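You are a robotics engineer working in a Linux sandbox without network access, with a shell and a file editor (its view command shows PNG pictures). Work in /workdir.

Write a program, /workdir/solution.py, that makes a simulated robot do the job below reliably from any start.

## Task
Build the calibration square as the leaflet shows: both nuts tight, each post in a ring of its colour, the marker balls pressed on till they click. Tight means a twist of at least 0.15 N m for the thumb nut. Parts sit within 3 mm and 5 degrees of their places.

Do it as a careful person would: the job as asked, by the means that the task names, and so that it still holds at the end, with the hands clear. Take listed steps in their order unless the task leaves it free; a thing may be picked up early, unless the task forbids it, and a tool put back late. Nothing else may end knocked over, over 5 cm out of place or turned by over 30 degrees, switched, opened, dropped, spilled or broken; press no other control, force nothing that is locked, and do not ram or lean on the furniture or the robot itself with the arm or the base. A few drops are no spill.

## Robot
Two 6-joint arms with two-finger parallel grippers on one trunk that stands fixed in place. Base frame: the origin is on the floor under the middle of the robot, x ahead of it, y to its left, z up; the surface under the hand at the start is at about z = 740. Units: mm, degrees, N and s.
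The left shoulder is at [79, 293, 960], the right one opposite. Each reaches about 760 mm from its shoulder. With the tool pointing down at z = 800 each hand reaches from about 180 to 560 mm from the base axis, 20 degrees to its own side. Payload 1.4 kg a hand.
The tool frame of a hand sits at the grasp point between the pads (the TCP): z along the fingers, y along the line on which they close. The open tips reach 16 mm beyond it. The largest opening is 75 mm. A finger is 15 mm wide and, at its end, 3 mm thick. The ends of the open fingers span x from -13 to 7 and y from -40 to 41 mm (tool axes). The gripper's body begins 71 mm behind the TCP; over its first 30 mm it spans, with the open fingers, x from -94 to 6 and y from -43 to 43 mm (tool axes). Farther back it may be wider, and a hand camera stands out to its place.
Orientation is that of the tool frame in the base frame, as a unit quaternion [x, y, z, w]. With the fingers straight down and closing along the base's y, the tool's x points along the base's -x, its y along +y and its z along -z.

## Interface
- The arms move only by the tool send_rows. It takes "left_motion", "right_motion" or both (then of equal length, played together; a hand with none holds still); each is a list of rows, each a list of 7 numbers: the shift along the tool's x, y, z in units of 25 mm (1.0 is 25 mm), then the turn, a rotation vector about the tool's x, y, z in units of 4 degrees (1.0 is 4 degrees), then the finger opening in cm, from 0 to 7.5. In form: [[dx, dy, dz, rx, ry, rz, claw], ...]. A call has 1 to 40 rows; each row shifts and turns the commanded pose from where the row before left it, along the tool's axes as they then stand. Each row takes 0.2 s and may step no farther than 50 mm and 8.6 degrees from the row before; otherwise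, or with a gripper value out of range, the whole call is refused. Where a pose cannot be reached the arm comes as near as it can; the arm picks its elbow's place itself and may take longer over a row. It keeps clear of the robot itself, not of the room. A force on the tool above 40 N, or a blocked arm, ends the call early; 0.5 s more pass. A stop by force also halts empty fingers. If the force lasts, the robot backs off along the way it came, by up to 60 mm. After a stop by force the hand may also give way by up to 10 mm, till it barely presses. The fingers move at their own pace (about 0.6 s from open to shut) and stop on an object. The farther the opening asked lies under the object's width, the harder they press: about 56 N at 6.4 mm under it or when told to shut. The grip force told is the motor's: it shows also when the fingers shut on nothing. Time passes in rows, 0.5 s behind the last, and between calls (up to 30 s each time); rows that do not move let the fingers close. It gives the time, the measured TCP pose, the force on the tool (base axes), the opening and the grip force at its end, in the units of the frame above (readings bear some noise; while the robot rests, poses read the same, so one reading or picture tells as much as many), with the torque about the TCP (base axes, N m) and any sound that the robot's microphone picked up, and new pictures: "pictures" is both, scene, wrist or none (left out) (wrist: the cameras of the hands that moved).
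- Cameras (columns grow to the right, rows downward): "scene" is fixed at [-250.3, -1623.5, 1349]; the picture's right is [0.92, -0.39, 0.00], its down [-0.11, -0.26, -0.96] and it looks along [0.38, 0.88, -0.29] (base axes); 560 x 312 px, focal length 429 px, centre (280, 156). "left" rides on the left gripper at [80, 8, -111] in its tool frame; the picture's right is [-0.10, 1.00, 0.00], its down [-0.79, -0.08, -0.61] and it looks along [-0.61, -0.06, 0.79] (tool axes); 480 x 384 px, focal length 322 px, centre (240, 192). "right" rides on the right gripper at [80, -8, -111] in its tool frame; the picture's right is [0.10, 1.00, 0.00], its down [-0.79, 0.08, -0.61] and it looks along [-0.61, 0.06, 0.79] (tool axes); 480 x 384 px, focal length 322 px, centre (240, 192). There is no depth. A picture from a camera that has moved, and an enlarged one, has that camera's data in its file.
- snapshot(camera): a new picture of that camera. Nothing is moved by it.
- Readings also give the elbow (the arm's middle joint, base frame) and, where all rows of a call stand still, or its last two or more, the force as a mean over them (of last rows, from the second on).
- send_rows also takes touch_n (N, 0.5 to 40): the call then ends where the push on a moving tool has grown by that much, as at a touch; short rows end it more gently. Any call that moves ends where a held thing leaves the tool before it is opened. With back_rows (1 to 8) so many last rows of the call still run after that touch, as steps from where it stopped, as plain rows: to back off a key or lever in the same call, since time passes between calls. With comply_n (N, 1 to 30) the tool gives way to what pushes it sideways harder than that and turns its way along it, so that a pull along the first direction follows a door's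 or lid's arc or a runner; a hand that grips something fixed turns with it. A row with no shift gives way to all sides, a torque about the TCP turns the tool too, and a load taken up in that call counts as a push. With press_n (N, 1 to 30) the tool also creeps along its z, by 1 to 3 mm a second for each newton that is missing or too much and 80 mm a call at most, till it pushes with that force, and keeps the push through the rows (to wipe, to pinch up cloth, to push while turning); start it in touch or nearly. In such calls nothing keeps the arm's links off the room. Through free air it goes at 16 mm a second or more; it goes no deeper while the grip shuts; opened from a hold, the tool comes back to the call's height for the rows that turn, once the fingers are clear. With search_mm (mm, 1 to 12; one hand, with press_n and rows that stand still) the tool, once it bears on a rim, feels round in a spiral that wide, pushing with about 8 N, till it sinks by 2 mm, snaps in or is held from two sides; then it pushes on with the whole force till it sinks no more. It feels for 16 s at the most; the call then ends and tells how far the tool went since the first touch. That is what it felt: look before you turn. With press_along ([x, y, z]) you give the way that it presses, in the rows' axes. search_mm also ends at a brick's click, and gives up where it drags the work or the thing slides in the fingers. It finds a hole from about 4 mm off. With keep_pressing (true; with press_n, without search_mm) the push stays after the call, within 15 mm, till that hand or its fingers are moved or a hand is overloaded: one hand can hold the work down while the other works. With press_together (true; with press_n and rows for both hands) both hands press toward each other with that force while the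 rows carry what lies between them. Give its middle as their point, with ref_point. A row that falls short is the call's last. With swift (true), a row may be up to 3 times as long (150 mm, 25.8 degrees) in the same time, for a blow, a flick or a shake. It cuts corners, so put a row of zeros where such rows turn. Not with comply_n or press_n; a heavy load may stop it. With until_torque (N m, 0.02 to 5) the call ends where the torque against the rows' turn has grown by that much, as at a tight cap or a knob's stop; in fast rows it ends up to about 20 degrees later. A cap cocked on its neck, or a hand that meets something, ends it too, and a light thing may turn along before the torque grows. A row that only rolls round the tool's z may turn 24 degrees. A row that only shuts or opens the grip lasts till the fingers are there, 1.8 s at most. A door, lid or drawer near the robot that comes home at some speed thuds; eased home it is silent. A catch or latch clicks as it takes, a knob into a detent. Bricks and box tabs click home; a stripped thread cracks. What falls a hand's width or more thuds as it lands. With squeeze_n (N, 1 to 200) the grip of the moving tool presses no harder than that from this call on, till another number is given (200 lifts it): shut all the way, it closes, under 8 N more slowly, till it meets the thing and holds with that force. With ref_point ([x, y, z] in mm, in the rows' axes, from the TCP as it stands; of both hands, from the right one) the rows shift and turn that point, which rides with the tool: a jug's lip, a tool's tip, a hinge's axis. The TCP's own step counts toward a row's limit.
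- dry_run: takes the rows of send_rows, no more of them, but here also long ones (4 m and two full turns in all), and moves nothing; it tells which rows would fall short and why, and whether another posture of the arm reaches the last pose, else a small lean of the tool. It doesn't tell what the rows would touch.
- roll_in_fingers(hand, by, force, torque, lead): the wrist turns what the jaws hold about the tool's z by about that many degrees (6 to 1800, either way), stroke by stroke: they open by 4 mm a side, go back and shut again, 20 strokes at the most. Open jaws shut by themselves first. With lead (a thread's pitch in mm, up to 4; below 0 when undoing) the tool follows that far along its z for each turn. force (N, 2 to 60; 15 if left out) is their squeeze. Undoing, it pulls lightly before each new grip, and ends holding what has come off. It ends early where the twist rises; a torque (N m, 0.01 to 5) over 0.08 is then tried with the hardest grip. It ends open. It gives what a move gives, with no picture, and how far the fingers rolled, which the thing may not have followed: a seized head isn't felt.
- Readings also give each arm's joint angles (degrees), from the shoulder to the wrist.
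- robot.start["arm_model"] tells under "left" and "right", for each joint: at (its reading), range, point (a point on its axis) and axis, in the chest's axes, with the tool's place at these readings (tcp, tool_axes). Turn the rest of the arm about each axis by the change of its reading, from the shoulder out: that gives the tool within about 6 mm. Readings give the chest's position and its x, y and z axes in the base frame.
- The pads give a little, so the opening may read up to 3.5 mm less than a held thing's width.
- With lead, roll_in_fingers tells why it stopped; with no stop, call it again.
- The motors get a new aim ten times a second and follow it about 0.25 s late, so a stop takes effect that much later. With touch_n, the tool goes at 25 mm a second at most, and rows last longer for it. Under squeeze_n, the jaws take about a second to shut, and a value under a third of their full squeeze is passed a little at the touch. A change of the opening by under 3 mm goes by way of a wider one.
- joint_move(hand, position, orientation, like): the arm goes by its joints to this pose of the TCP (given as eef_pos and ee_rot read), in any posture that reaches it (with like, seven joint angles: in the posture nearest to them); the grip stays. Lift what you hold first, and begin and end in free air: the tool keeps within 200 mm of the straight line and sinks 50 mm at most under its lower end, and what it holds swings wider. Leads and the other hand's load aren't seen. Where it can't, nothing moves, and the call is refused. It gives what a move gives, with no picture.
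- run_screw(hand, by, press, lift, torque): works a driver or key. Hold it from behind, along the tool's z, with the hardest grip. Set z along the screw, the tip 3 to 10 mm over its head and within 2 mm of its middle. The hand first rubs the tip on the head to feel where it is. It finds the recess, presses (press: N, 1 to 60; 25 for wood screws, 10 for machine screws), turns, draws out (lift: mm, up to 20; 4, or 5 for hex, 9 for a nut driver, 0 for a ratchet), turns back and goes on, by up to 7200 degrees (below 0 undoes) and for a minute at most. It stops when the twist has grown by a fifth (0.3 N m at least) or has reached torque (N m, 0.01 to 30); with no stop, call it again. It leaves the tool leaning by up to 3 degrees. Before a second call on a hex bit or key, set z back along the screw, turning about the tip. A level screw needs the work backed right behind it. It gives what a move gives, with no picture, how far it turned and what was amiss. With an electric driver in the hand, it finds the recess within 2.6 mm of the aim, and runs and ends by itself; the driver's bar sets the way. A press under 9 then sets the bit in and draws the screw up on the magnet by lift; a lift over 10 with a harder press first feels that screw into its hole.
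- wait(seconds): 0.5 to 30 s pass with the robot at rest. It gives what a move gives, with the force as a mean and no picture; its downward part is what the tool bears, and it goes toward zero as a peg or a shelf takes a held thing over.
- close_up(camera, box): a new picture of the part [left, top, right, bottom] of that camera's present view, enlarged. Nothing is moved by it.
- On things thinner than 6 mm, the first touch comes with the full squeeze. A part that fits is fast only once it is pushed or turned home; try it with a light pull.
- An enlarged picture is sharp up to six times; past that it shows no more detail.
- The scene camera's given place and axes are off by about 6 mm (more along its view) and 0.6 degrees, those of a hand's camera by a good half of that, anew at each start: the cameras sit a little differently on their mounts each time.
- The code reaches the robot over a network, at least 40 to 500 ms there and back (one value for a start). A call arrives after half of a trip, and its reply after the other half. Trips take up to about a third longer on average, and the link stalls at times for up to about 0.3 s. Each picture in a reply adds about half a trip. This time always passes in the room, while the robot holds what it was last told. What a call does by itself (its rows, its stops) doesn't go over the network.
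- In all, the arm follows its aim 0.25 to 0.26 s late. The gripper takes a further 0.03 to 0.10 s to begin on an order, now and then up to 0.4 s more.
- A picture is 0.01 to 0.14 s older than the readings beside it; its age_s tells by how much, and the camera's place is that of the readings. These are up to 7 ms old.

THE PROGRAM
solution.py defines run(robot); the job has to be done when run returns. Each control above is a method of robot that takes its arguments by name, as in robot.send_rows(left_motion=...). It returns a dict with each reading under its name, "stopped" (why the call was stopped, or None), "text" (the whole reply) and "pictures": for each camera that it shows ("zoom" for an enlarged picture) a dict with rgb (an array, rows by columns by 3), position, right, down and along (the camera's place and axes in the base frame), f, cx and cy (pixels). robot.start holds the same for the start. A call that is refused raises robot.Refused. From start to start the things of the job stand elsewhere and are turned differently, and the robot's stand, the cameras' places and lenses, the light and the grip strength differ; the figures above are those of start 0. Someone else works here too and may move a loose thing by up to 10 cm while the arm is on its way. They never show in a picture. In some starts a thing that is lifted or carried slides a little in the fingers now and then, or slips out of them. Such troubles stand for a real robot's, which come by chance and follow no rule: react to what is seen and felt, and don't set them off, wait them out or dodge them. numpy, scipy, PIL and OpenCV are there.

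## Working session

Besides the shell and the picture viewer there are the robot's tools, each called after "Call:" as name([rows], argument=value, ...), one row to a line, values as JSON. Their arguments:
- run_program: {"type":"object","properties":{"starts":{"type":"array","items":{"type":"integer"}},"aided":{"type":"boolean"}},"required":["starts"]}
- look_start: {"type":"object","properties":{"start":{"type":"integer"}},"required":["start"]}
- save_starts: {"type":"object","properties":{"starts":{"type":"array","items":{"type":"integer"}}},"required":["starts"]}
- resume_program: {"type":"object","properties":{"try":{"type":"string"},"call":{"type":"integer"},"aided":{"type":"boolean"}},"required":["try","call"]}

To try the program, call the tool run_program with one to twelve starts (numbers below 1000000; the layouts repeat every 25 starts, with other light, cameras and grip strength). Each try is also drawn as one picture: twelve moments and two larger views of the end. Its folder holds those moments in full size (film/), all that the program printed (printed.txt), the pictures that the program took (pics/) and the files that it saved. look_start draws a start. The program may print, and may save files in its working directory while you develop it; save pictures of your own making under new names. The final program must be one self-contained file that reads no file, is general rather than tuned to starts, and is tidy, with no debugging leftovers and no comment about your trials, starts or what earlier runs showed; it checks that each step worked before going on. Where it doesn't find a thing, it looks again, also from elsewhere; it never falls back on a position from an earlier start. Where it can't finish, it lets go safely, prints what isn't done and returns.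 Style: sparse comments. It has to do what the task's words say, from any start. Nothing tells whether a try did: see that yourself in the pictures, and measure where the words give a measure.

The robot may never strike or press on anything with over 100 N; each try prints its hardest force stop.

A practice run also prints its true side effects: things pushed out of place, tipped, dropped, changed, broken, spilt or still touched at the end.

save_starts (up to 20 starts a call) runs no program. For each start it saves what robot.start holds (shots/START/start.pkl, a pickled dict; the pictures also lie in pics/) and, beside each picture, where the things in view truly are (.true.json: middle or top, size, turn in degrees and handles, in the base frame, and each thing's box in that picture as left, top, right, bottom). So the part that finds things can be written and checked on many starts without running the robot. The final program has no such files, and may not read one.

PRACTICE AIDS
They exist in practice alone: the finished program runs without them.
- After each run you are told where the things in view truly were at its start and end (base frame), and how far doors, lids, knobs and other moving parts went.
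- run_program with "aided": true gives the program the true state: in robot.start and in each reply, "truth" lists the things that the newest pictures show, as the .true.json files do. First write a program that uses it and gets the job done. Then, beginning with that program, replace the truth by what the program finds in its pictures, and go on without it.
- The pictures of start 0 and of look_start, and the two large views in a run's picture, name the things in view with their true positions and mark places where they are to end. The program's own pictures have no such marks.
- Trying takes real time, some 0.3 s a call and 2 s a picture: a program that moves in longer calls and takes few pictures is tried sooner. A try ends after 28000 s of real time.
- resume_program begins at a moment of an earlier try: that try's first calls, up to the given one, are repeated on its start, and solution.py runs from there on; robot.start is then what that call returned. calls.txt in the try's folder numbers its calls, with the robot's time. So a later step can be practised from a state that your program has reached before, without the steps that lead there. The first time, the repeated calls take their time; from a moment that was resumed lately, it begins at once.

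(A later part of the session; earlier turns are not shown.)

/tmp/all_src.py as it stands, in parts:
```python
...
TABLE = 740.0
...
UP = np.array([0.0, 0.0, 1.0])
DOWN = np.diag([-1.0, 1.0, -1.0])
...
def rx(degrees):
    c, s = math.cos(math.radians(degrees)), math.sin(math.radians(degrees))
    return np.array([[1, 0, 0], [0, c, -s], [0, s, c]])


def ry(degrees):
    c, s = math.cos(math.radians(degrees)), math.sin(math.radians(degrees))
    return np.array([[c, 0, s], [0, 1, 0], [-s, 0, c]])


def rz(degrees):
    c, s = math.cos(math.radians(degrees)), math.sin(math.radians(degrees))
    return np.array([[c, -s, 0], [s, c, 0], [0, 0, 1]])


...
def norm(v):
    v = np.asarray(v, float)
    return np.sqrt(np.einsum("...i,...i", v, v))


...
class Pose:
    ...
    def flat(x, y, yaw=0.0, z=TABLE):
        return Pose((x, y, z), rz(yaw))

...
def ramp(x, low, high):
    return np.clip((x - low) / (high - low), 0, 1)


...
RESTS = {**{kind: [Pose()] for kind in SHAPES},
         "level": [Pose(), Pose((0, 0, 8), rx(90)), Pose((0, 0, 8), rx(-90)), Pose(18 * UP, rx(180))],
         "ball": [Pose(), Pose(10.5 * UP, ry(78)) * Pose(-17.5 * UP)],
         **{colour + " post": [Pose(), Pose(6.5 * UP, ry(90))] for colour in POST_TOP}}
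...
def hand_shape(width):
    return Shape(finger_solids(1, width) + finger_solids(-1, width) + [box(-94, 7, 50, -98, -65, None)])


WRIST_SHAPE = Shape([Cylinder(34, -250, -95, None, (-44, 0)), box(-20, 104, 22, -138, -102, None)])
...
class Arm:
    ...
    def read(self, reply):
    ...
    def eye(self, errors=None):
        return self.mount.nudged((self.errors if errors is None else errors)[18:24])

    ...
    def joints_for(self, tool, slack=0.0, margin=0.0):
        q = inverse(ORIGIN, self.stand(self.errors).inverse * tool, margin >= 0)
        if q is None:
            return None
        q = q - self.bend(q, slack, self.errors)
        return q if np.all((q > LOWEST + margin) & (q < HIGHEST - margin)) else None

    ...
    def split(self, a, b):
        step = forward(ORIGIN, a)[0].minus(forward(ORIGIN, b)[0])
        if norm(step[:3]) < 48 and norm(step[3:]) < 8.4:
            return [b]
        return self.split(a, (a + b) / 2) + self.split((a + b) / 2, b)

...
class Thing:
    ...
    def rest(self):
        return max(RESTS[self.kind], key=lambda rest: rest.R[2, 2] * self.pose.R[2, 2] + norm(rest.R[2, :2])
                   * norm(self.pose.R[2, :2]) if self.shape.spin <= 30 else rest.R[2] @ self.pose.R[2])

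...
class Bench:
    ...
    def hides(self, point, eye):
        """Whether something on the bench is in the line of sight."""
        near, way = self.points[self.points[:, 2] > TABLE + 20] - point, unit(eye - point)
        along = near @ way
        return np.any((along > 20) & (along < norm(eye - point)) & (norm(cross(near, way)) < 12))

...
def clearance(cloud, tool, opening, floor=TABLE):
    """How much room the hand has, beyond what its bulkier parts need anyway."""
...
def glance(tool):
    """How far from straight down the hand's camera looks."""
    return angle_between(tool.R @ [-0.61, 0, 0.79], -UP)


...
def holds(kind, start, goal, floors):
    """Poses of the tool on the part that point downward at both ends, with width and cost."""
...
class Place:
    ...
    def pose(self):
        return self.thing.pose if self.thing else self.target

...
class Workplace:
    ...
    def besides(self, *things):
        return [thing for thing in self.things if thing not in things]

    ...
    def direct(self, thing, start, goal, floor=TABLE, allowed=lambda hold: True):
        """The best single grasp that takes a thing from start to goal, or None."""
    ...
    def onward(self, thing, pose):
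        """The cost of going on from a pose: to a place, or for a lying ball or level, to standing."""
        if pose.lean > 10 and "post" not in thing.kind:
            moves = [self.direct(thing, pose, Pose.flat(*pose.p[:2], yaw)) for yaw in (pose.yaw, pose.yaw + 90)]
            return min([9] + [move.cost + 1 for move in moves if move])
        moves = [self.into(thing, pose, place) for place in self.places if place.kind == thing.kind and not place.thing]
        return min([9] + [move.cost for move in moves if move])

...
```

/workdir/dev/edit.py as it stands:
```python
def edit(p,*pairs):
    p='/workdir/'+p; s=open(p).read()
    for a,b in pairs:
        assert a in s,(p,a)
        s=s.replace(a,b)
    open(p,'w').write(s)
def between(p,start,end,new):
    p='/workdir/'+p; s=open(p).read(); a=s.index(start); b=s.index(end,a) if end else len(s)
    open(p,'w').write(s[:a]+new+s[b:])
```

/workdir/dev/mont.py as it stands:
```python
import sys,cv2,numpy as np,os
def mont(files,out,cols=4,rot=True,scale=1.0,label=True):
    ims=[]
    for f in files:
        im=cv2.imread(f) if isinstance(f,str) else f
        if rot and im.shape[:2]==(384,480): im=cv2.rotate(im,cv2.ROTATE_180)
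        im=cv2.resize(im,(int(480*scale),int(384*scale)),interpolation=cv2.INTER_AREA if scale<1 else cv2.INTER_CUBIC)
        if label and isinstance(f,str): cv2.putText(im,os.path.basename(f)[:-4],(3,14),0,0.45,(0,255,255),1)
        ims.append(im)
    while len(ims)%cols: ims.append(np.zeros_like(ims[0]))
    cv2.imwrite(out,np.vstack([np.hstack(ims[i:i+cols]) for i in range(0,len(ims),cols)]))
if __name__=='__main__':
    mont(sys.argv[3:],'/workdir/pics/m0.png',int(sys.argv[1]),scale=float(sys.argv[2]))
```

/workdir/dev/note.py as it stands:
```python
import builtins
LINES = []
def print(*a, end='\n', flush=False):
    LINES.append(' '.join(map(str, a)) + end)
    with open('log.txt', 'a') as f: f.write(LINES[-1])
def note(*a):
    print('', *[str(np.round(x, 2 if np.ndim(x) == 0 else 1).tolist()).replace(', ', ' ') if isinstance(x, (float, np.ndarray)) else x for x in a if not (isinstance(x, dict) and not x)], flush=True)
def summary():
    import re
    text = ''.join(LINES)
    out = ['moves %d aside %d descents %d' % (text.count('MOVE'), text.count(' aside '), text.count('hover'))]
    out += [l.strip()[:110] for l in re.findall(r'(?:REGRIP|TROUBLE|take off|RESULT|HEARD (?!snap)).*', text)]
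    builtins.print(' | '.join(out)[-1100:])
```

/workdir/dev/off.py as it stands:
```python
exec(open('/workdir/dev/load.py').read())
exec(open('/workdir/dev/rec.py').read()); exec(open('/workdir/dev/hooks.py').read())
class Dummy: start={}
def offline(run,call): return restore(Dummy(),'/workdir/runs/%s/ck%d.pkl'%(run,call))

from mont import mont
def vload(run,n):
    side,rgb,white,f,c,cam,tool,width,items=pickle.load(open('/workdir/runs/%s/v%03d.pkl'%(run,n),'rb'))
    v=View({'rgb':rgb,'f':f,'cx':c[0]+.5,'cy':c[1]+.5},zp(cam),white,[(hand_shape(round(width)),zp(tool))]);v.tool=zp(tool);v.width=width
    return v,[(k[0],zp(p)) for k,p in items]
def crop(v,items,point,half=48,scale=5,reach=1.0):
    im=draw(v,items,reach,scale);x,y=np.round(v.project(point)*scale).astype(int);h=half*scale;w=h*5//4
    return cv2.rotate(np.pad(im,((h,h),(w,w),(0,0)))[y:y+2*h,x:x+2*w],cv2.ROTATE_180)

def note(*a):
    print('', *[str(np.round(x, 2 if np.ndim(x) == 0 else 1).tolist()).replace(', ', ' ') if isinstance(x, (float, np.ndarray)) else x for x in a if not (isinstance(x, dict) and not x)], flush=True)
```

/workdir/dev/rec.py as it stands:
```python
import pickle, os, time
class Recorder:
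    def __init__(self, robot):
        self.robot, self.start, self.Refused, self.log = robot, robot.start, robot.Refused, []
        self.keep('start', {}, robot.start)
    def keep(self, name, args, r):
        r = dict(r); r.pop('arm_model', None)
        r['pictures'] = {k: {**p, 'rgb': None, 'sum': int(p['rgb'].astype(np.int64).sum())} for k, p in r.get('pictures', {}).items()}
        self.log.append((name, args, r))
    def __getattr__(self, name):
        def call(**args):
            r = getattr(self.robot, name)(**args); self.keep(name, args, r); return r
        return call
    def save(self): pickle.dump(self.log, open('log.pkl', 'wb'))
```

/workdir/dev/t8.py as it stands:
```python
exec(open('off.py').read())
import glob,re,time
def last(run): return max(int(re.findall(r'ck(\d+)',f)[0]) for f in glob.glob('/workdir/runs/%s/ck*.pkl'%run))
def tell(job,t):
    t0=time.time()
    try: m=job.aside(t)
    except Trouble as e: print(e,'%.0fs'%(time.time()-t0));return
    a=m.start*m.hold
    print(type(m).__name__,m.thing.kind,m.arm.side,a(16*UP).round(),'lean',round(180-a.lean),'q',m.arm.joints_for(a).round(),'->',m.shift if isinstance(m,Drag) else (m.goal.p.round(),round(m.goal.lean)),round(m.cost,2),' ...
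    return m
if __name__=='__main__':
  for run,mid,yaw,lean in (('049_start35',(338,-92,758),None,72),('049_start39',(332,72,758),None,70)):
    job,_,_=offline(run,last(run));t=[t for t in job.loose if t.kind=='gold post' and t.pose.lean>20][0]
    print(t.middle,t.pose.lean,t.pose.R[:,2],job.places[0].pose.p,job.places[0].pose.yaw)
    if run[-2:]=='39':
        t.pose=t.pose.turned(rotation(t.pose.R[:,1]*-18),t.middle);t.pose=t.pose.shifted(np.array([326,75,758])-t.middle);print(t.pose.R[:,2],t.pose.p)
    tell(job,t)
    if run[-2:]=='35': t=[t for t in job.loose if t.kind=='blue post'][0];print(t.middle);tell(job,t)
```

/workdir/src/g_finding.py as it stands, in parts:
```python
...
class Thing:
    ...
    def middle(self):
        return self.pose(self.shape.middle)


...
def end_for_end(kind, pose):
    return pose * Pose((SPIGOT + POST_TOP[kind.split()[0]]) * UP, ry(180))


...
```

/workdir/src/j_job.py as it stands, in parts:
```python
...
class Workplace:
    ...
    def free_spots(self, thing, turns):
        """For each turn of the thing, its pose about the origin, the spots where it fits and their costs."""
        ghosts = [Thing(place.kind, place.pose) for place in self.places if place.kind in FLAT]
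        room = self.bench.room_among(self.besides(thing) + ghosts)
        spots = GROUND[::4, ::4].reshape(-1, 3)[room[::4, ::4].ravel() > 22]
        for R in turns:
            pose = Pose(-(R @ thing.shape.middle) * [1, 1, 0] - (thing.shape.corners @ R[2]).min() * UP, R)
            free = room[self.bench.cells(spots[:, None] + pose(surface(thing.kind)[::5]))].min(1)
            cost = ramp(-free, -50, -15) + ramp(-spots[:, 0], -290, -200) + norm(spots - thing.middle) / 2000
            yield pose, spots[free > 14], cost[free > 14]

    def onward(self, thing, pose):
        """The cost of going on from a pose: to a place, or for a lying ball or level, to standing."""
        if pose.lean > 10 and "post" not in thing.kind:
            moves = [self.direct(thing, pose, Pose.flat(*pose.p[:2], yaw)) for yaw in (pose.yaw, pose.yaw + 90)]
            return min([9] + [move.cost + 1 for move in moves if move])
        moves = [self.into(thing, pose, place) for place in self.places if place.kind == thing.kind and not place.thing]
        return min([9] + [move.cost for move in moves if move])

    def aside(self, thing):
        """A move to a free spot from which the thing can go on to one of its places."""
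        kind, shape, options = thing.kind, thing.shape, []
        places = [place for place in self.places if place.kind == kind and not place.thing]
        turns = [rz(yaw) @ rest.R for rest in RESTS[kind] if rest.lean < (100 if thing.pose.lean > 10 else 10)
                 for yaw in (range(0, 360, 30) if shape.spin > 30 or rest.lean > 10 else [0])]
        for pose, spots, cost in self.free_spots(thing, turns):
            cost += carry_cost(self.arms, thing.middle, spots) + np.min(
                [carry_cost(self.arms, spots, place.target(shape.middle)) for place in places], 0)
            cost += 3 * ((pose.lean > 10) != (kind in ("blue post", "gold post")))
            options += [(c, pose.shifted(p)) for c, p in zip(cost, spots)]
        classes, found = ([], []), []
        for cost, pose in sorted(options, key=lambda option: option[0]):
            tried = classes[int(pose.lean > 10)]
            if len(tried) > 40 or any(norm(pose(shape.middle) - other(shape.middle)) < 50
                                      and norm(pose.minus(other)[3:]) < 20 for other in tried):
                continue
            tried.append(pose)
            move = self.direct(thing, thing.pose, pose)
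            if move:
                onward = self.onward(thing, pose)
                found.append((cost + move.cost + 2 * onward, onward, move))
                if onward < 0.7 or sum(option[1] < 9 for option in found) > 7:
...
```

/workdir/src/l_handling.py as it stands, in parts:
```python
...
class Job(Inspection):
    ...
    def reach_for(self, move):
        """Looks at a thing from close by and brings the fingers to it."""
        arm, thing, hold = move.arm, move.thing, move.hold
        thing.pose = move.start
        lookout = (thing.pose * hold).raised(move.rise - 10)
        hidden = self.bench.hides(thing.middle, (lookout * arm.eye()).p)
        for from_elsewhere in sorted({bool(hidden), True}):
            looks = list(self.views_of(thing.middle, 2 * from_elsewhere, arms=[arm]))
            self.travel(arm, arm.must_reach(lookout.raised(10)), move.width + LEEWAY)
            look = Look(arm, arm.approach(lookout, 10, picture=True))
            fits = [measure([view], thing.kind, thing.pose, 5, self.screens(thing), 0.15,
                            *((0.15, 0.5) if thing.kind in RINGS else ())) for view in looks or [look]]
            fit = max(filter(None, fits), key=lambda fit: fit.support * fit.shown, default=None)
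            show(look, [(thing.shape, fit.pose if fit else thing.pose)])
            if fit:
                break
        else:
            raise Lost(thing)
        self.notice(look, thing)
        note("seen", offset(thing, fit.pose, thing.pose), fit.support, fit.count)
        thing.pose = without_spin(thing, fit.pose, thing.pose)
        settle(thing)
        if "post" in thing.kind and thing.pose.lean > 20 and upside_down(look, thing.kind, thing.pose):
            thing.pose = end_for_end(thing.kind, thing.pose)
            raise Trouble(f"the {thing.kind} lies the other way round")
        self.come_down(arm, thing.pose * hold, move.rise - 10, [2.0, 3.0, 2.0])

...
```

```bash
cd /workdir/dev; cat > t10.py <<'E'
exec(open('off.py').read())
for ck in (651,656,661,666):
    job,_,_=offline('050_start52',ck)
    print(ck,[(t.pose.p.round(1),t.pose.R[:,2].round(2),t.doubtful) for t in job.loose if t.kind=='red post'])
E
python t10.py; cat load.py | head -8; sed -n 1,60p hooks.py
```

```text
651 [(array([ 512.3, -161.4,  746.5]), array([ 0.9 ,  0.43, -0.  ]), False), (array([ 415.1, -214.8,  746.5]), array([0.71, 0.71, 0.  ]), False)]
656 [(array([ 512.3, -161.4,  746.5]), array([ 0.9 ,  0.43, -0.  ]), False), (array([ 444.5, -185.1,  746.5]), array([-0.71, -0.71, -0.  ]), False)]
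661 [(array([ 512.3, -161.4,  746.5]), array([ 0.9 ,  0.43, -0.  ]), False), (array([ 444.5, -184.2,  746.5]), array([-0.71, -0.71, -0.  ]), False)]
666 [(array([ 512.3, -161.4,  746.5]), array([ 0.9 ,  0.43, -0.  ]), False), (array([ 444.1, -184.8,  746.5]), array([-0.71, -0.71, -0.  ]), False)]
import glob,pickle,sys,time
sys.path.insert(0,'/workdir/dev')
def source(only=None):
    return ''.join(open(f).read() for f in sorted(glob.glob('/workdir/src/*.py')) if only is None or f.split('/')[-1][0] in only)
open('/tmp/all_src.py','w').write(source()); exec(compile(source(),'/tmp/all_src.py','exec'))
np.set_printoptions(precision=2, suppress=True, linewidth=170)
def draw(view,items,reach=1.0,scale=1,im=None):
    if im is None:
import traceback, json
SHOWN = [0]
def extras(reply):
    return {k: v for k, v in reply.items() if not k.startswith(('left', 'right', 'chest', 'time')) and k not in ('text', 'pictures', 'stopped', 'truth')}
def show(view, items, scale=2):
    im = np.clip(view.image[..., ::-1] * [135, 148, 152], 0, 255).astype(np.uint8)
    im = cv2.resize(im, None, fx=scale, fy=scale, interpolation=cv2.INTER_CUBIC)
    for shape, pose in items:
        i, P, px, n, s = view.find_edges(shape, pose, 1.0)
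        for a, b, c in zip(view.project(pose(P)), px, s):
            a = tuple(np.round(((a + .5) * scale - .5) * 16).astype(int)); b = tuple(np.round(((b + .5) * scale - .5) * 16).astype(int))
            cv2.circle(im, a, 14, (255, 255, 0) if c > .2 else (0, 0, 255), -1, cv2.LINE_AA, 4)
            if c > .2: cv2.line(im, a, b, (255, 0, 255), 1, cv2.LINE_AA, 4)
    SHOWN[0] += 1; cv2.imwrite('v%03d.jpg' % SHOWN[0], cv2.rotate(im, cv2.ROTATE_180)); print('[v%d]' % SHOWN[0], end='')
    pickle.dump((view.arm.side, np.round(view.image * view.arm.white).astype(np.uint8), view.arm.white, view.f, view.centre, pz(view.camera), pz(view.tool), view.width,
                 [([k for k in SHAPES if shape in (SHAPES[k], SEATED[k], HELD[k])][:1], pz(pose)) for shape, pose in items]), open('v%03d.pkl' % SHOWN[0], 'wb'))
def pz(P): return None if P is None else (P.p, P.R)
def zp(z): return None if z is None else Pose(*z)
def state(job, move=None, place=None):
    T = job.things
    return dict(arms=[{**{k: v for k, v in a.__dict__.items() if k not in ('robot', 'reply', 'held', 'failed_at') and not isinstance(v, Pose)},
                       'poses': {k: pz(v) for k, v in a.__dict__.items() if isinstance(v, Pose)}, 'held': T.index(a.held) if a.held else None} for a in job.arms],
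                things=[(t.kind, pz(t.pose)) for t in T], bench=job.bench.__dict__, site=pz(job.places[0].offset),
                places=[{**{k: v for k, v in p.__dict__.items() if isinstance(v, (bool, int, float))}, 'thing': T.index(p.thing) if p.thing else None} for p in job.places],
                move=move and (job.arms.index(move.arm), T.index(move.thing), pz(move.start), pz(move.goal), pz(move.hold), move.width, move.rise),
                place=job.places.index(place) if place else None)
def checkpoint(job, move=None, place=None):
    n = len(job.robot.log) - 1 + job.robot.base; pickle.dump(state(job, move, place), open('ck%d.pkl' % n, 'wb')); print('[ck%d %.0fs]' % (n, job.robot.log[-1][2]['time_s']), end='')
def restore(robot, path):
    S = pickle.load(open(path, 'rb')); job = Job.__new__(Job); job.robot = robot; job.steps = leaflet(); job.places = [p for s in job.steps for p in s]
    job.things = T = [Thing(k, zp(z)) for k, z in S['things']]; job.bench = Bench.__new__(Bench); job.bench.__dict__ = S['bench']; job.site = job.places[0].offset = zp(S['site']); job.arms = []
    if len(S['places']) < len(job.places): job.places = [p for p in job.places if p.kind != 'nut']; del job.steps[2]
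    for p, d in zip(job.places, S['places']): p.__dict__.update(d); p.thing = None if d['thing'] is None else T[d['thing']]
    for d in S['arms']:
        a = Arm.__new__(Arm); a.clicked = False; a.__dict__.update(d); a.failed_at = []; a.__dict__.update({k: zp(z) for k, z in d['poses'].items()}); a.held = None if d['held'] is None else T[d['held']]; a.robot = robot; a.reply = robot.start; a.lens = d.get('lens') or {**pickle.load(open('/workdir/shots/0/start.pkl', 'rb'))['pictures'][a.side]}; job.arms.append(a)
    m = S['move']
    return job, m and Move(0, job.arms[m[0]], T[m[1]], zp(m[2]), zp(m[3]), zp(m[4]), m[5], m[6]), None if S['place'] is None else job.places[S['place']]
def begin(robot, resume=None):
    robot = Recorder(robot); robot.base = 0
    if resume and robot.start['time_s'] > 5:
        robot.base = resume[1]
        return restore(robot, '/workdir/runs/%s/ck%d.pkl' % (resume[0], resume[-1]))
    return Job(robot), None, None

LAGS = []
_follow = Arm.follow
def _logged(self, path, *a, **k):
    before = self.aim, self.q
    try: return _follow(self, path, *a, **k)
    finally: LAGS.append((self.side, before, np.array(path), self.q, self.held and self.held.kind, self.force, self.moment, __import__('sys')._getframe(1).f_code.co_name))
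Arm.follow = _logged
_save = Recorder.save
Recorder.save = lambda self: (_save(self), pickle.dump(LAGS, open('lags.pkl', 'wb')))
```

```bash
cd /workdir; sed -n 174,202p runs/050_start53/log.txt | cut -c1-190; python dev/mont.py 3 0.5 runs/050_start53/v047.jpg runs/050_start53/v049.jpg runs/050_start53/v051.jpg runs/050_start53/v050.jpg  runs/050_start53/v052.jpg runs/050_start53/v065.jpg
```

```text
[v46][ck590 1517s] MOVE red post right place [499.7 -420.2 746.5] [268.0 -94.2 749.0] 2.2 48.0
[v47] seen [-6.9 1.0 -0.3 0.0 0.0 0.6] 0.68 52
 stub 5.448981 True
 closed 11.6 [1.0 0.6 0.0]
[ck595 1531s] grip [0.7 -0.3 0.4 -0.0 -0.3 -0.0] 0.52 14
[v48] REGRIP [0.8 0.0 5.6 -0.0 12.3 -0.0] 0.87
 grip [0.2 -0.1 0.1 -0.0 -0.1 -0.0] 0.5 11
 flat long arm [-0.1 0.6 -0.1 -0.0 -0.0 0.4] 0.75 243
[v49]   hover 0 [-0.3 -0.2 0.4]
 -0.6,0.0,12.3  pushed 8 [1.7 -0.2 10.7] [-2.3 -1.4 7.4]
 -3.1,1.0,11.7  pushed 8 [-0.9 0.9 10.0] [-1.5 0.2 7.6]
 -4.0,1.4,11.4   sunk [-0.1 1.1 -0.3] [-0.1 -0.3 4.1]
 grip [0.2 -0.2 0.2 -0.0 -0.1 -0.0] 0.5 11
[v50] REGRIP [-0.9 -0.1 1.5 -0.0 -0.5 -0.0] 1.0
 grip [0.1 -0.1 0.1 -0.0 -0.0 -0.0] 0.5 11
 flat long arm [0.3 0.1 -0.3 -0.0 -0.0 -0.1] 0.76 244
[v51]   hover 0 [0.1 0.5 -0.8]
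 -0.0,0.3,11.0  pushed 8 [2.4 -0.2 9.1] [-2.9 -1.8 6.9]
 -1.9,0.7,10.6  pushed 8 [0.6 0.0 8.6] [1.7 1.1 7.4]
 -3.0,1.2,10.2   sunk [0.3 0.7 -0.2] [-1.7 -1.5 4.7]
 grip [0.1 -0.1 0.1 -0.0 -0.0 -0.0] 0.5 11
[v52] REGRIP [-0.3 0.0 0.4 -0.0 -0.2 -0.0] 1.0
 grip [0.0 -0.1 0.0 -0.0 -0.0 -0.0] 0.5 11
 flat long arm [0.0 0.0 -0.1 -0.0 -0.0 -0.0] 0.74 242
[v53]   hover 0 [0.2 -0.4 -1.2]
 0.4,-0.1,10.4  pushed 8 [2.5 -0.7 8.6] [-1.0 -1.0 6.5]
 -2.4,0.2,9.8  pushed 8 [-0.3 -0.1 8.0] [-1.9 1.1 7.7]
 -3.6,0.3,9.7   sunk [-0.1 1.4 -0.3] [0.7 0.7 4.2]
 grip [0.0 -0.1 0.0 -0.0 -0.0 -0.0] 0.48 11
```

View /workdir/pics/m0.png

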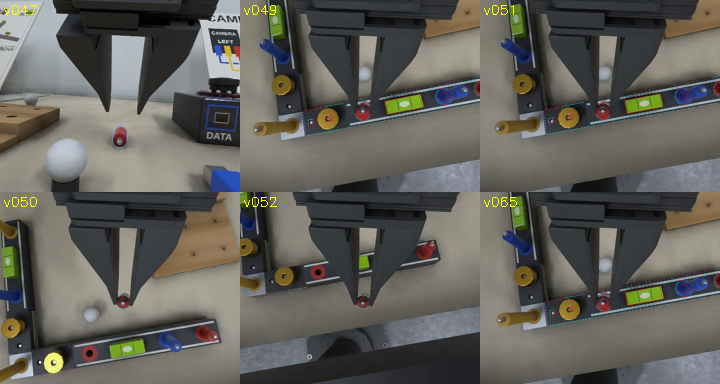

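```bash
cd /workdir; grep -n "LETFALL\|MOVE level\|found level\|TROUBLE" runs/050_start41/log.txt | head -14 | cut -c1-150; grep -n "not go in" -B32 runs/050_start58/log.txt | grep "MOVE\|seen\|stub\|REGRIP\|grip\|sunk\|TROUB" | cut -c1-120 | head -12; grep -n "MOVE .* post .* place .*746.5\] \[" -A8 runs/050_start5[1468]/log.txt runs/050_start60/log.txt runs/050_start44/log.txt| grep "MOVE\|seen\|grip\|REGRIP" | cut -c10-150
```

```text
3:[ck28 98s] MOVE level left aside [364.4 -16.9 740.0] [300.0 120.0 740.0] 0.08 0.0
45:[ck116 365s] TROUBLE: stopped in row 9 (right hand): the held thing left the tool; the commanded pose is now the measured one 
91:0.2,0.3,-0.2(0.79) [ck397 1120s] MOVE level left place [499.5 157.0 740.0] [366.0 44.1 753.0] 0.15 0.0
94:[ck403 1139s] LETFALL level [364.4 4.0 880.8]
95: TROUBLE: the held thing left the tool 
96: found level [520.6 -55.6 758.0] 119.49 180.0 2
97:[ck413 1167s] MOVE level left place [299.1 120.6 740.0] [366.0 44.1 753.0] 0.15 0.0
106:[v23][ck430 1216s] MOVE level right aside [520.6 -55.6 758.0] None 0.96 20.0
109: found level [472.9 -74.8 748.0] 121.91 90.0 3
110:[ck441 1268s] MOVE level right aside [472.9 -74.8 748.0] [415.5 -67.8 748.0] 2.11 6.0
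120:[ck456 1317s] MOVE level right aside [415.8 -68.3 748.0] [451.0 -320.0 748.0] 2.1 6.0
127:[v32][ck469 1358s] MOVE level right aside [451.6 -320.4 748.0] [451.0 -320.0 748.0] 2.08 6.0
134:[v35][ck482 1395s] MOVE level right aside [451.6 -319.2 748.0] [451.0 -320.0 748.0] 2.08 6.0
141:[v38][ck495 1432s] MOVE level right aside [453.4 -321.0 748.0] [451.0 -320.0 748.0] 2.08 6.0
252- -0.7,1.2,12.5   sunk [0.7 0.7 -0.2] [-3.0 -2.9 3.8]
253- grip [-0.1 -0.1 0.0 -0.0 0.0 -0.0] 0.72 13
258- 0.4,2.3,12.5   sunk [0.6 0.1 -0.2] [-2.8 -1.2 3.7]
259- grip [0.0 -0.0 0.0 -0.0 -0.0 -0.0] 0.78 14
264- 0.3,2.5,12.6   sunk [1.1 0.4 -0.6] [4.7 -0.9 4.7]
265- grip [0.2 0.3 0.0 0.0 0.1 0.0] 0.72 13
270- -1.1,2.5,12.1   sunk [0.8 0.7 -0.2] [-2.3 -1.5 4.6]
271- grip [-0.0 0.0 -0.0 0.0 0.0 0.0] 0.65 11
276- 0.1,3.1,12.0   sunk [1.1 0.2 -0.4] [-1.6 -1.0 3.1]
277- grip [-0.0 -0.1 0.0 -0.0 -0.0 -0.0] 0.83 15
282- -0.3,2.7,12.1   sunk [0.9 0.4 -0.1] [-3.9 -1.8 3.9]
283: TROUBLE: the blue post does not go in 
start51/log.txt:203:[v54][ck601 1670s] MOVE red post right place [335.7 -551.8 746.5] [309.3 -350.3 749.0] 2.22 48.0
start51/log.txt-204-[v55] seen [1.4 0.7 -0.2 -0.0 0.0 -0.1] 0.78 59
start51/log.txt-207-[ck606 1688s] grip [-0.2 0.0 -0.1 0.0 0.1 0.0] 0.46 11
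start51/log.txt-208-[v56] REGRIP [1.3 -0.2 0.4 -0.0 8.9 -0.0] 0.9
start51/log.txt-209- grip [0.2 -0.5 0.2 -0.0 -0.1 -0.0] 0.92 24
start51/log.txt:277:[v69][ck732 1990s] MOVE red post right place [357.9 -550.2 746.5] [316.3 -352.0 749.0] 2.4 48.0
start51/log.txt-278-[v70] seen [-2.1 1.9 -0.3 0.0 0.0 -0.2] 0.88 67
start51/log.txt-281-[ck737 2005s] grip [-0.3 -0.2 -0.1 -0.0 0.1 -0.0] 0.5 10
start51/log.txt-282-[v71] REGRIP [1.2 -0.3 0.8 -0.0 8.6 -0.0] 0.9
start51/log.txt-283- grip [0.2 -0.3 0.2 -0.0 -0.1 -0.0] 0.85 17
start56/log.txt:243:[v64][ck649 1753s] MOVE red post left place [345.1 -118.2 746.5] [423.0 -58.4 749.0] 2.01 48.0
start56/log.txt-244-[v65][v66] seen [0.7 -0.8 0.0 -0.0 -0.0 0.6] 1.0 67
start56/log.txt-248-[ck661 1796s] grip [0.3 -0.0 0.2 0.0 -0.2 0.0] 0.19 5
start56/log.txt-249-[v67] REGRIP [4.3 0.2 -0.5 -0.0 5.7 -0.0] 0.79
start56/log.txt-250- grip [0.2 0.2 0.2 0.0 0.1 0.0] 0.6 18
start58/log.txt:223:[v53][ck636 1502s] MOVE blue post right place [424.9 -24.9 746.5] [405.2 39.8 749.0] 2.08 45.0
start58/log.txt-224-[v54] seen [-4.2 -2.4 -0.3 -0.0 0.0 0.0] 0.92 97
start58/log.txt-227-[ck641 1515s] grip [0.7 -0.2 0.4 -0.0 -0.5 -0.0] 0.61 14
start58/log.txt:297:[v68][ck772 1791s] MOVE blue post left place [403.5 124.6 746.5] [404.7 41.3 749.0] 2.01 48.0
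start58/log.txt-298-[v69] seen [-3.6 3.3 -0.3 0.0 0.0 0.3] 0.83 86
start58/log.txt-301-[ck777 1804s] grip [1.3 0.2 0.8 0.0 -1.0 0.0] 0.64 21
start58/log.txt-302-[v70] REGRIP [2.4 0.3 -1.6 0.0 -1.8 0.0] 0.64
start58/log.txt-303- grip [0.0 0.0 0.1 0.0 -0.0 0.0] 0.64 21
start44/log.txt:255:[v63][ck681 1740s] MOVE gold post right place [418.7 -405.0 746.5] [431.8 -13.7 749.0] 2.19 48.0
start44/log.txt-256-[v64][v65] seen [0.5 -0.2 0.0 0.0 -0.0 0.0] 0.98 110
start44/log.txt-259-[ck690 1775s] grip [0.4 0.1 0.1 0.0 -0.4 0.0] 0.7 23
```

```bash
cd /workdir/dev; python - <<'E'
from edit import edit
edit('src/g_finding.py',("POST_TOP[kind.split()[0]]) * UP, ry(180))","POST_TOP[kind.split()[0]]) * UP, rx(180))"))
edit('src/l_handling.py',("""        hidden = self.bench.hides(thing.middle, (lookout * arm.eye()).p)
""","""        end_on = thing.pose.lean > 20 and glance(lookout) > 60
        hidden = end_on or self.bench.hides(thing.middle, (lookout * arm.eye()).p)
"""))
E
cat > t10.py <<'E'
exec(open('t8.py').read().split("if __name__")[0])
job,_,_=offline('050_start41',469)
t=[t for t in job.loose if t.kind=='level'][0]; print(t.pose.p,t.pose.lean,t.pose.yaw,t.pose.R)
print('onward',job.onward(t,t.pose))
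for yaw in range(0,180,15):
  for p in (t.middle[:2],(420,-300),(350,-380)):
    m=job.direct(t,t.pose,Pose.flat(*p,yaw))
    print(yaw,p,m and (round(m.cost,2),m.arm.side,180-(m.start*m.hold).lean,m.width),end=' | ')
  print()
tell(job,t)
E
python t10.py
```

```text
[ 451.6  -320.37  748.  ] 90.00000000006689 90.07783372291595 [[-0.  0.  1.]
 [ 1. -0.  0.]
 [ 0.  1. -0.]]
onward 9
0 [ 460.6  -320.36] None | 0 (420, -300) None | 0 (350, -380) None | 
15 [ 460.6  -320.36] None | 15 (420, -300) None | 15 (350, -380) None | 
30 [ 460.6  -320.36] None | 30 (420, -300) None | 30 (350, -380) None | 
45 [ 460.6  -320.36] None | 45 (420, -300) None | 45 (350, -380) None | 
60 [ 460.6  -320.36] None | 60 (420, -300) None | 60 (350, -380) None | 
75 [ 460.6  -320.36] None | 75 (420, -300) None | 75 (350, -380) None | 
90 [ 460.6  -320.36] None | 90 (420, -300) None | 90 (350, -380) None | 
105 [ 460.6  -320.36] None | 105 (420, -300) None | 105 (350, -380) None | 
120 [ 460.6  -320.36] None | 120 (420, -300) None | 120 (350, -380) None | 
135 [ 460.6  -320.36] None | 135 (420, -300) None | 135 (350, -380) None | 
150 [ 460.6  -320.36] None | 150 (420, -300) None | 150 (350, -380) None | 
165 [ 460.6  -320.36] None | 165 (420, -300) None | 165 (350, -380) None | 
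Move level right [ 462. -320.  742.] lean 6 q [-2. 46. 93. 36. -0. -3.] -> (array([ 451., -320.,  748.]), 90) 2.08 10s
```

```bash
cd /workdir/dev; cat > t10.py <<'E'
exec(open('t8.py').read().split("if __name__")[0])
job,_,_=offline('050_start41',469)
t=[t for t in job.loose if t.kind=='level'][0]
for xy in ((451,-320),(380,-400),(415,-68)):
 for yaw in range(0,360,30):
  p=Pose.flat(*xy,yaw)*RESTS['level'][1]
  ms=[job.direct(t,p,Pose.flat(*xy,p.yaw+d)) for d in (0,45,90,135)]
  print(xy,yaw,'top',p.R[:2,2].round(1),[m and (round(m.cost,1),m.arm.side[0],round(180-(m.start*m.hold).lean)) for m in ms])
on=job.onward
def o(thing,pose):
    r=on(thing,pose);print(pose.p.round(),pose.R[:,2].round(1),round(r,1),end=';');return r
job.onward=o
tell(job,t)
E
python t10.py
```

```text
(451, -320) 0 top [ 0. -1.] [None, None, None, None]
(451, -320) 30 top [ 0.5 -0.9] [None, None, None, None]
(451, -320) 60 top [ 0.9 -0.5] [None, None, None, None]
(451, -320) 90 top [ 1. -0.] [None, None, None, None]
(451, -320) 120 top [0.9 0.5] [None, None, None, None]
(451, -320) 150 top [0.5 0.9] [None, None, None, None]
(451, -320) 180 top [0. 1.] [None, None, None, None]
(451, -320) 210 top [-0.5  0.9] [None, None, None, None]
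(451, -320) 240 top [-0.9  0.5] [None, None, None, None]
(451, -320) 270 top [-1.  0.] [None, None, None, None]
(451, -320) 300 top [-0.9 -0.5] [None, None, None, None]
(451, -320) 330 top [-0.5 -0.9] [None, None, None, None]
(380, -400) 0 top [ 0. -1.] [None, None, None, None]
(380, -400) 30 top [ 0.5 -0.9] [None, None, None, None]
(380, -400) 60 top [ 0.9 -0.5] [None, None, None, None]
(380, -400) 90 top [ 1. -0.] [None, None, None, None]
(380, -400) 120 top [0.9 0.5] [None, None, None, None]
(380, -400) 150 top [0.5 0.9] [None, None, None, None]
(380, -400) 180 top [0. 1.] [None, None, None, None]
(380, -400) 210 top [-0.5  0.9] [None, None, None, None]
(380, -400) 240 top [-0.9  0.5] [None, None, None, None]
(380, -400) 270 top [-1.  0.] [None, None, None, None]
(380, -400) 300 top [-0.9 -0.5] [None, None, None, None]
(380, -400) 330 top [-0.5 -0.9] [None, None, None, None]
(415, -68) 0 top [ 0. -1.] [None, None, None, None]
(415, -68) 30 top [ 0.5 -0.9] [None, None, None, None]
(415, -68) 60 top [ 0.9 -0.5] [None, None, None, None]
(415, -68) 90 top [ 1. -0.] [None, None, None, None]
(415, -68) 120 top [0.9 0.5] [None, None, None, None]
(415, -68) 150 top [0.5 0.9] [(np.float64(4.2), 'l', 45), None, None, None]
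(415, -68) 180 top [0. 1.] [None, None, None, None]
(415, -68) 210 top [-0.5  0.9] [None, None, None, None]
(415, -68) 240 top [-0.9  0.5] [None, None, (np.float64(4.1), 'l', 45), None]
(415, -68) 270 top [-1.  0.] [None, None, None, None]
(415, -68) 300 top [-0.9 -0.5] [None, None, None, None]
(415, -68) 330 top [-0.5 -0.9] [None, None, None, None]
[ 456. -312.  748.] [ 0.5 -0.9  0. ] 9;[ 451. -320.  748.] [ 1. -0.  0.] 9;[ 480. -311.  748.] [ 0. -1.  0.] 9;[ 472. -316.  748.] [ 0.9 -0.5  0. ] 9;[ 480. -329.  748.] [0. 1. 0.] 9;[ 440. -351.  748.] [ 0. -1.  0.] 9;[ 432. -356.  748.] [ 0.9 -0.5  0. ] 9;[ 432. -364.  748.] [0.9 0.5 0. ] 9;[ 436. -368.  748.] [0.5 0.9 0. ] 9;[ 440. -369.  748.] [0. 1. 0.] 9;[ 444. -352.  748.] [-0.5 -0.9  0. ] 9;[ 472. -324.  748.] [0.9 0.5 0. ] 9;[ 476. -328.  748.] [0.5 0.9 0. ] 9;[ 484. -312.  748.] [-0.5 -0.9  0. ] 9;[ 411. -360.  748.] [ 1. -0.  0.] 9;Move level right [ 462. -320.  742.] lean 6 q [-2. 46. 93. 36. -0. -3.] -> (array([ 451., -320.,  748.]), 90) 2.08 12s
```

```bash
cd /workdir/dev; python - <<'E'
from edit import edit
edit('src/j_job.py',
("""        \"\"\"The cost of going on from a pose: to a place, or for a lying ball or level, to standing.\"\"\"
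        if pose.lean > 10 and "post" not in thing.kind:
            moves = [self.direct(thing, pose, Pose.flat(*pose.p[:2], yaw)) for yaw in (pose.yaw, pose.yaw + 90)]
            return min([9] + [move.cost + 1 for move in moves if move])
""","""        \"\"\"The cost of going on from a pose: to a place, or for a lying ball, to standing.\"\"\"
        if pose.lean > 10 and thing.kind == "level":
            return 0
        if pose.lean > 10 and thing.kind == "ball":
            move = self.direct(thing, pose, Pose.flat(*pose.p[:2], 0))
            return move.cost + 1 if move else 9
"""),
("""        turns = [rz(yaw) @ rest.R for rest in RESTS[kind] if rest.lean < (100 if thing.pose.lean > 10 else 10)
                 for yaw in (range(0, 360, 30) if shape.spin > 30 or rest.lean > 10 else [0])]
""","""        rests = RESTS[kind] if thing.pose.lean > 10 else [Pose()]
        if kind == "level" and thing.pose.lean > 10:  # turned most of the way, it tips onto its next face by itself
            rests = [Pose(R=rx(side * (thing.pose.lean - 66))) for side in (1, -1)]
        turns = [rz(yaw) @ rest.R for rest in rests
                 for yaw in (range(0, 360, 30) if shape.spin > 30 or rest.lean > 10 else [0])]
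"""),
("classes, found = ([], []), []","classes, found = ([thing.pose], [thing.pose]), []"))
E
cat > t10.py <<'E'
exec(open('t8.py').read().split("if __name__")[0])
job,_,_=offline('050_start41',469)
t=[t for t in job.loose if t.kind=='level'][0]
for xy,yaw,r in (((451,-320),90,1),((451,-320),0,1),((451,-320),270,1),((473,-75),122,1),((520,-55),119,3),((300,-400),45,2),((600,-300),90,1),((600,-300),0,3)):
  t.pose=Pose.flat(*xy,yaw)*RESTS['level'][r]
  tell(job,t)
E
python t10.py
```

```text
Drag level right [ 478. -288.  743.] lean 0 q [ 2. 54. 77. 49.  0.  3.] -> [-29.   -50.23   0.  ] 0.0 5s
Drag level right [ 464. -307.  743.] lean 0 q [  4.  49.  87.  44.   0. -43.] -> [-29.   -50.23   0.  ] 0.04 5s
Move level right [ 438. -320.  746.] lean 45 q [ -4.  28. 147. -40.  -3.  -4.] -> (array([ 458., -317.,  743.]), 24) 2.92 0s
Drag level right [ 498. -101.  743.] lean 0 q [22. 68. 50. 63. -0. 42.] -> [-29.    50.23   0.  ] 0.82 6s
Drag level right [532. -34. 755.] lean 20 q [30. 62. 60. 39.  0.  1.] -> [-29.   -50.23   0.  ] 1.02 6s
Drag level right [ 294. -419.  753.] lean 0 q [-37.  19. 137.  24.   0.  84.] -> [ 0. 53.  0.] 1.06 4s
Drag level right [ 637. -300.  743.] lean 20 q [-4. 61. 67. 31. -2. 95.] -> [-64.   0.   0.] 1.35 4s
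Drag level right [ 631. -318.  755.] lean 20 q [-7. 59. 69. 32. -2. 93.] -> [-50.23  29.     0.  ] 1.45 5s
```

```bash
cd /workdir/dev; cat > t10.py <<'E'
exec(open('t8.py').read().split("if __name__")[0])
job,_,_=offline('050_start41',469)
t=[t for t in job.loose if t.kind=='level'][0]
arm=job.arms[1]
print([(s.corners.min(0),s.corners.max(0)) for s in hand_shape(57).solids+WRIST_SHAPE.solids])
far=np.array([[0,0,0.]])
for lean in (-54,-48,-42,-36,-30,-24,24,30,36,42,48,54):
    tool=Pose((450,-320,749),ry(-lean)@DOWN)*Pose((-.75,0,-10))
    print(lean,round(clearance(far,tool,57),1),'glance',round(glance(tool)),[[int(arm.joints_for(Pose((x,-320,749),rz(y)@ry(-lean)@DOWN)*Pose((-.75,0,-10)),margin=3) is not None) for y in range(-180,180,30)] for x in (350,450)])
E
python t10.py
```

```text
[(array([-26. ,  28.5,  -8. ]), array([ 6.5, 35.5, 16. ])), (array([-94. ,  28.5, -72. ]), array([ 7. , 53.5, -8. ])), (array([-26. , -35.5,  -8. ]), array([  6.5, -28.5,  16. ])), (array([-94. , -53.5, -72. ]), array([  7. , -28.5,  -8. ])), (array([-94., -50., -98.]), array([  7.,  50., -65.])), (array([ -78.,  -34., -250.]), array([-10.,  34., -95.])), (array([ -20.,  -22., -138.]), array([ 104.,   22., -102.]))]
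-54 -24.6 glance 16 [[0, 0, 1, 1, 0, 0, 0, 0, 1, 1, 1, 0], [0, 0, 1, 1, 0, 0, 0, 0, 0, 1, 1, 0]]
-48 -12.2 glance 10 [[0, 0, 1, 1, 1, 0, 0, 0, 1, 1, 1, 0], [0, 0, 1, 1, 0, 0, 0, 0, 0, 1, 1, 0]]
-42 0.3 glance 4 [[0, 0, 1, 1, 1, 0, 0, 1, 1, 1, 1, 0], [0, 0, 1, 1, 0, 0, 0, 0, 0, 1, 1, 0]]
-36 7.1 glance 2 [[0, 0, 1, 1, 1, 1, 1, 1, 1, 1, 1, 0], [0, 0, 1, 1, 0, 0, 0, 0, 1, 1, 1, 0]]
-30 7.2 glance 8 [[0, 0, 1, 1, 1, 1, 1, 1, 1, 1, 1, 0], [0, 0, 1, 1, 1, 0, 0, 0, 1, 1, 1, 0]]
-24 7.4 glance 14 [[0, 0, 1, 1, 1, 1, 1, 1, 1, 1, 1, 0], [0, 0, 1, 1, 1, 0, 0, 1, 1, 1, 1, 0]]
24 7.4 glance 62 [[0, 0, 0, 1, 1, 1, 1, 1, 1, 1, 0, 0], [0, 0, 0, 1, 1, 1, 1, 1, 1, 1, 0, 0]]
30 7.2 glance 68 [[0, 0, 0, 1, 1, 1, 1, 1, 1, 1, 0, 0], [0, 0, 0, 1, 1, 1, 1, 1, 1, 1, 0, 0]]
36 7.1 glance 74 [[0, 0, 0, 1, 1, 1, 1, 1, 1, 1, 0, 0], [0, 0, 0, 1, 1, 1, 1, 1, 1, 1, 0, 0]]
42 7.0 glance 80 [[0, 0, 0, 1, 1, 1, 1, 1, 1, 0, 0, 0], [0, 0, 0, 1, 1, 1, 1, 1, 1, 1, 0, 0]]
48 4.2 glance 86 [[0, 0, 0, 0, 1, 1, 1, 1, 1, 0, 0, 0], [0, 0, 0, 1, 1, 1, 1, 1, 1, 0, 0, 0]]
54 -11.7 glance 92 [[0, 0, 0, 0, 1, 1, 0, 1, 1, 0, 0, 0], [0, 0, 0, 0, 1, 1, 1, 1, 1, 0, 0, 0]]
```

```bash
cd /workdir/dev; cat > t10.py <<'E'
exec(open('t8.py').read().split("if __name__")[0])
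job,_,_=offline('050_start41',469)
t=[t for t in job.loose if t.kind=='level'][0]
print([(o.kind,o.middle.round()) for o in job.things if norm(o.middle-t.middle)<150])
t.pose=Pose.flat(451,-320,0)*RESTS['level'][1]
goal=Pose.flat(451,-320,0)*Pose((0,0,3.3),rx(24))
cloud=job.bench.cloud(job.things)
arm=job.arms[1]
for hold,w,c in holds('level',t.pose,goal,(TABLE,TABLE)):
    a,b=t.pose*hold,goal*hold
    print(w,round(c,1),round(180-a.lean),round(180-b.lean),arm.joints_for(a,margin=3) is not None,arm.joints_for(b,margin=3) is not None,round(clearance(cloud,a,w+13),1),round(clearance(job.bench.cloud(job.besides(t)),b,w+13),1))
print(job.direct(t,t.pose,goal))
E
python t10.py
```

```text
[('blue post', array([ 470., -459.,  776.])), ('red post', array([ 392., -232.,  760.])), ('ball', array([ 526., -394.,  754.])), ('ball', array([ 370., -294.,  754.])), ('ball', array([ 458., -235.,  754.])), ('ball', array([ 343., -339.,  754.])), ('level', array([ 461., -320.,  748.]))]
44 2.4 54 12 False True -25.3 19.1
44 2.4 51 15 False True -20.8 18.8
44 2.4 48 18 False True -18.7 18.6
44 2.4 45 21 False True -18.4 15.2
44 2.4 42 24 False True -18.4 11.3
44 2.4 39 27 True True -17.8 7.1
44 2.4 36 30 True True -15.7 3.0
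44 2.4 33 33 True True -12.1 -0.1
44 2.4 30 36 True True -8.6 -3.8
44 2.4 27 39 True True -2.7 -8.4
44 2.4 24 42 True True 1.8 -12.7
44 2.4 21 45 True True 6.5 -17.3
44 2.4 18 48 True True 6.5 -21.8
44 2.4 15 51 True True 6.5 -22.8
44 2.4 12 54 True True 6.5 -23.5
44 2.9 54 12 False True -26.9 12.7
44 2.9 51 15 False True -21.8 12.4
44 2.9 48 18 False True -18.9 12.2
44 2.9 45 21 False True -18.9 10.7
44 2.9 42 24 False True -18.7 6.6
44 2.9 39 27 True True -17.5 2.7
44 2.9 36 30 True True -14.9 -0.2
44 2.9 33 33 True True -14.1 -3.6
44 2.9 30 36 True True -10.4 -8.3
44 2.9 27 39 True True -5.9 -13.2
44 2.9 24 42 True True -1.1 -17.8
44 2.9 21 45 True True 4.0 -22.3
44 2.9 18 48 True True 6.5 -23.2
44 2.9 15 51 True True 6.5 -23.4
44 2.9 12 54 True True 6.5 -23.4
44 3.9 12 54 True True 6.5 -25.7
44 3.9 15 51 True True 4.3 -20.7
44 3.7 18 48 True True -0.0 -15.6
44 3.6 21 45 True True -4.6 -10.0
44 3.5 24 42 True True -9.5 -4.2
44 3.4 27 39 True True -14.6 1.4
44 3.3 30 36 True True -16.6 7.6
44 3.1 33 33 True True -18.2 11.0
44 3.0 36 30 True True -19.5 11.2
44 2.9 39 27 True True -20.5 11.5
44 2.9 42 24 True True -22.1 11.7
44 2.9 45 21 True True -26.3 12.0
44 2.9 48 18 True True -29.5 12.2
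44 2.9 51 15 True True -30.5 12.4
44 2.9 54 12 True True -34.0 12.7
None
```

```bash
cd /workdir/dev; python - <<'E'
from edit import edit
edit('src/j_job.py',
("""            cost = ramp(-free, -50, -15) + ramp(""","""            cost = ramp(-free, -50, -15) + 3 * ramp(-free, -120, -30) * (thing.pose.lean > 10)
            cost += ramp("""),
("if len(tried) > 40 or","if len(tried) > (150 if thing.pose.lean > 10 else 40) or"))
E
cat > t10.py <<'E'
exec(open('t8.py').read().split("if __name__")[0])
job,_,_=offline('050_start41',469)
t=[t for t in job.loose if t.kind=='level'][0]
for xy,yaw,r in (((451,-320),90,1),((451,-320),0,1),((451,-320),270,1),((473,-75),122,1),((520,-55),119,3),((300,-400),45,2),((600,-300),90,1),((600,-300),0,3)):
  t.pose=Pose.flat(*xy,yaw)*RESTS['level'][r]
  tell(job,t)
for run,ck in (('050_start52',651),('050_start53',546),('050_start53',577),('050_start53',746)):
  job,_,_=offline(run,ck)
  for t in job.loose:
    if t.pose.lean>20: tell(job,t)
E
python t10.py
```

```text
Drag level right [ 478. -288.  743.] lean 0 q [ 2. 54. 77. 49.  0.  3.] -> [-29.   -50.23   0.  ] 0.0 14s
Move level right [ 451. -333.  744.] lean 24 q [  -9.   43.   99.   43.  -23. -101.] -> (array([537.,  22., 743.]), 24) 3.95 7s
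Move level right [ 438. -320.  746.] lean 45 q [ -4.  28. 147. -40.  -3.  -4.] -> (array([ 478., -317.,  743.]), 24) 2.95 0s
Drag level right [ 498. -101.  743.] lean 0 q [22. 68. 50. 63. -0. 42.] -> [-29.    50.23   0.  ] 0.82 12s
Move level right [523. -53. 744.] lean 30 q [29. 50. 88. 12. -1. -1.] -> (array([533.,  24., 755.]), 114) 3.28 6s
Drag level right [ 294. -419.  753.] lean 0 q [-37.  19. 137.  24.   0.  84.] -> [ 0. 53.  0.] 1.06 14s
Drag level right [ 637. -300.  743.] lean 20 q [-4. 61. 67. 31. -2. 95.] -> [-64.   0.   0.] 1.35 12s
Drag level right [ 631. -318.  755.] lean 20 q [-7. 59. 69. 32. -2. 93.] -> [-50.23  29.     0.  ] 1.45 13s
Move red post right [ 536. -150.  742.] lean 6 q [18. 69. 47. 55. -0. -4.] -> (array([ 360., -480.,  746.]), 90) 0.8 35s
Move blue post right [ 418. -154.  742.] lean 6 q [20. 53. 80. 50. -1. 18.] -> (array([ 360., -488.,  746.]), 90) 0.63 8s
Move red post right [ 433. -197.  742.] lean 6 q [ 20.  52.  82.  49.   3. -22.] -> (array([ 360., -480.,  746.]), 90) 0.59 27s
Move red post right [ 481. -105.  743.] lean 18 q [ 22.  57.  70.  53. -20. -88.] -> (array([400., 140., 746.]), 90) 1.49 64s
Move gold post left [379. -67. 742.] lean 6 q [-49.  63.  58.  50.   1.   4.] -> (array([460., 160., 746.]), 90) 0.34 9s
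Move ball left [ 466. -134.  745.] lean 36 q [-51.  62.  66.  16. -15. -19.] -> (array([300., 140., 740.]), 0) 2.13 1s
Move red post right [ 481. -105.  743.] lean 18 q [ 22.  57.  70.  53. -20. -88.] -> (array([400., 140., 746.]), 90) 1.49 44s
Move ball left [ 466. -134.  745.] lean 36 q [-51.  62.  66.  16. -15. -19.] -> (array([300., 140., 740.]), 0) 2.13 1s
Move ball left [ 466. -134.  745.] lean 36 q [-51.  62.  66.  16. -15. -19.] -> (array([300., 140., 740.]), 0) 2.13 1s
Move red post right [ 257. -330.  743.] lean 18 q [-11.  37. 119.  44.  -3.   3.] -> (array([ 290., -363.,  746.]), 90) 0.74 70s
```

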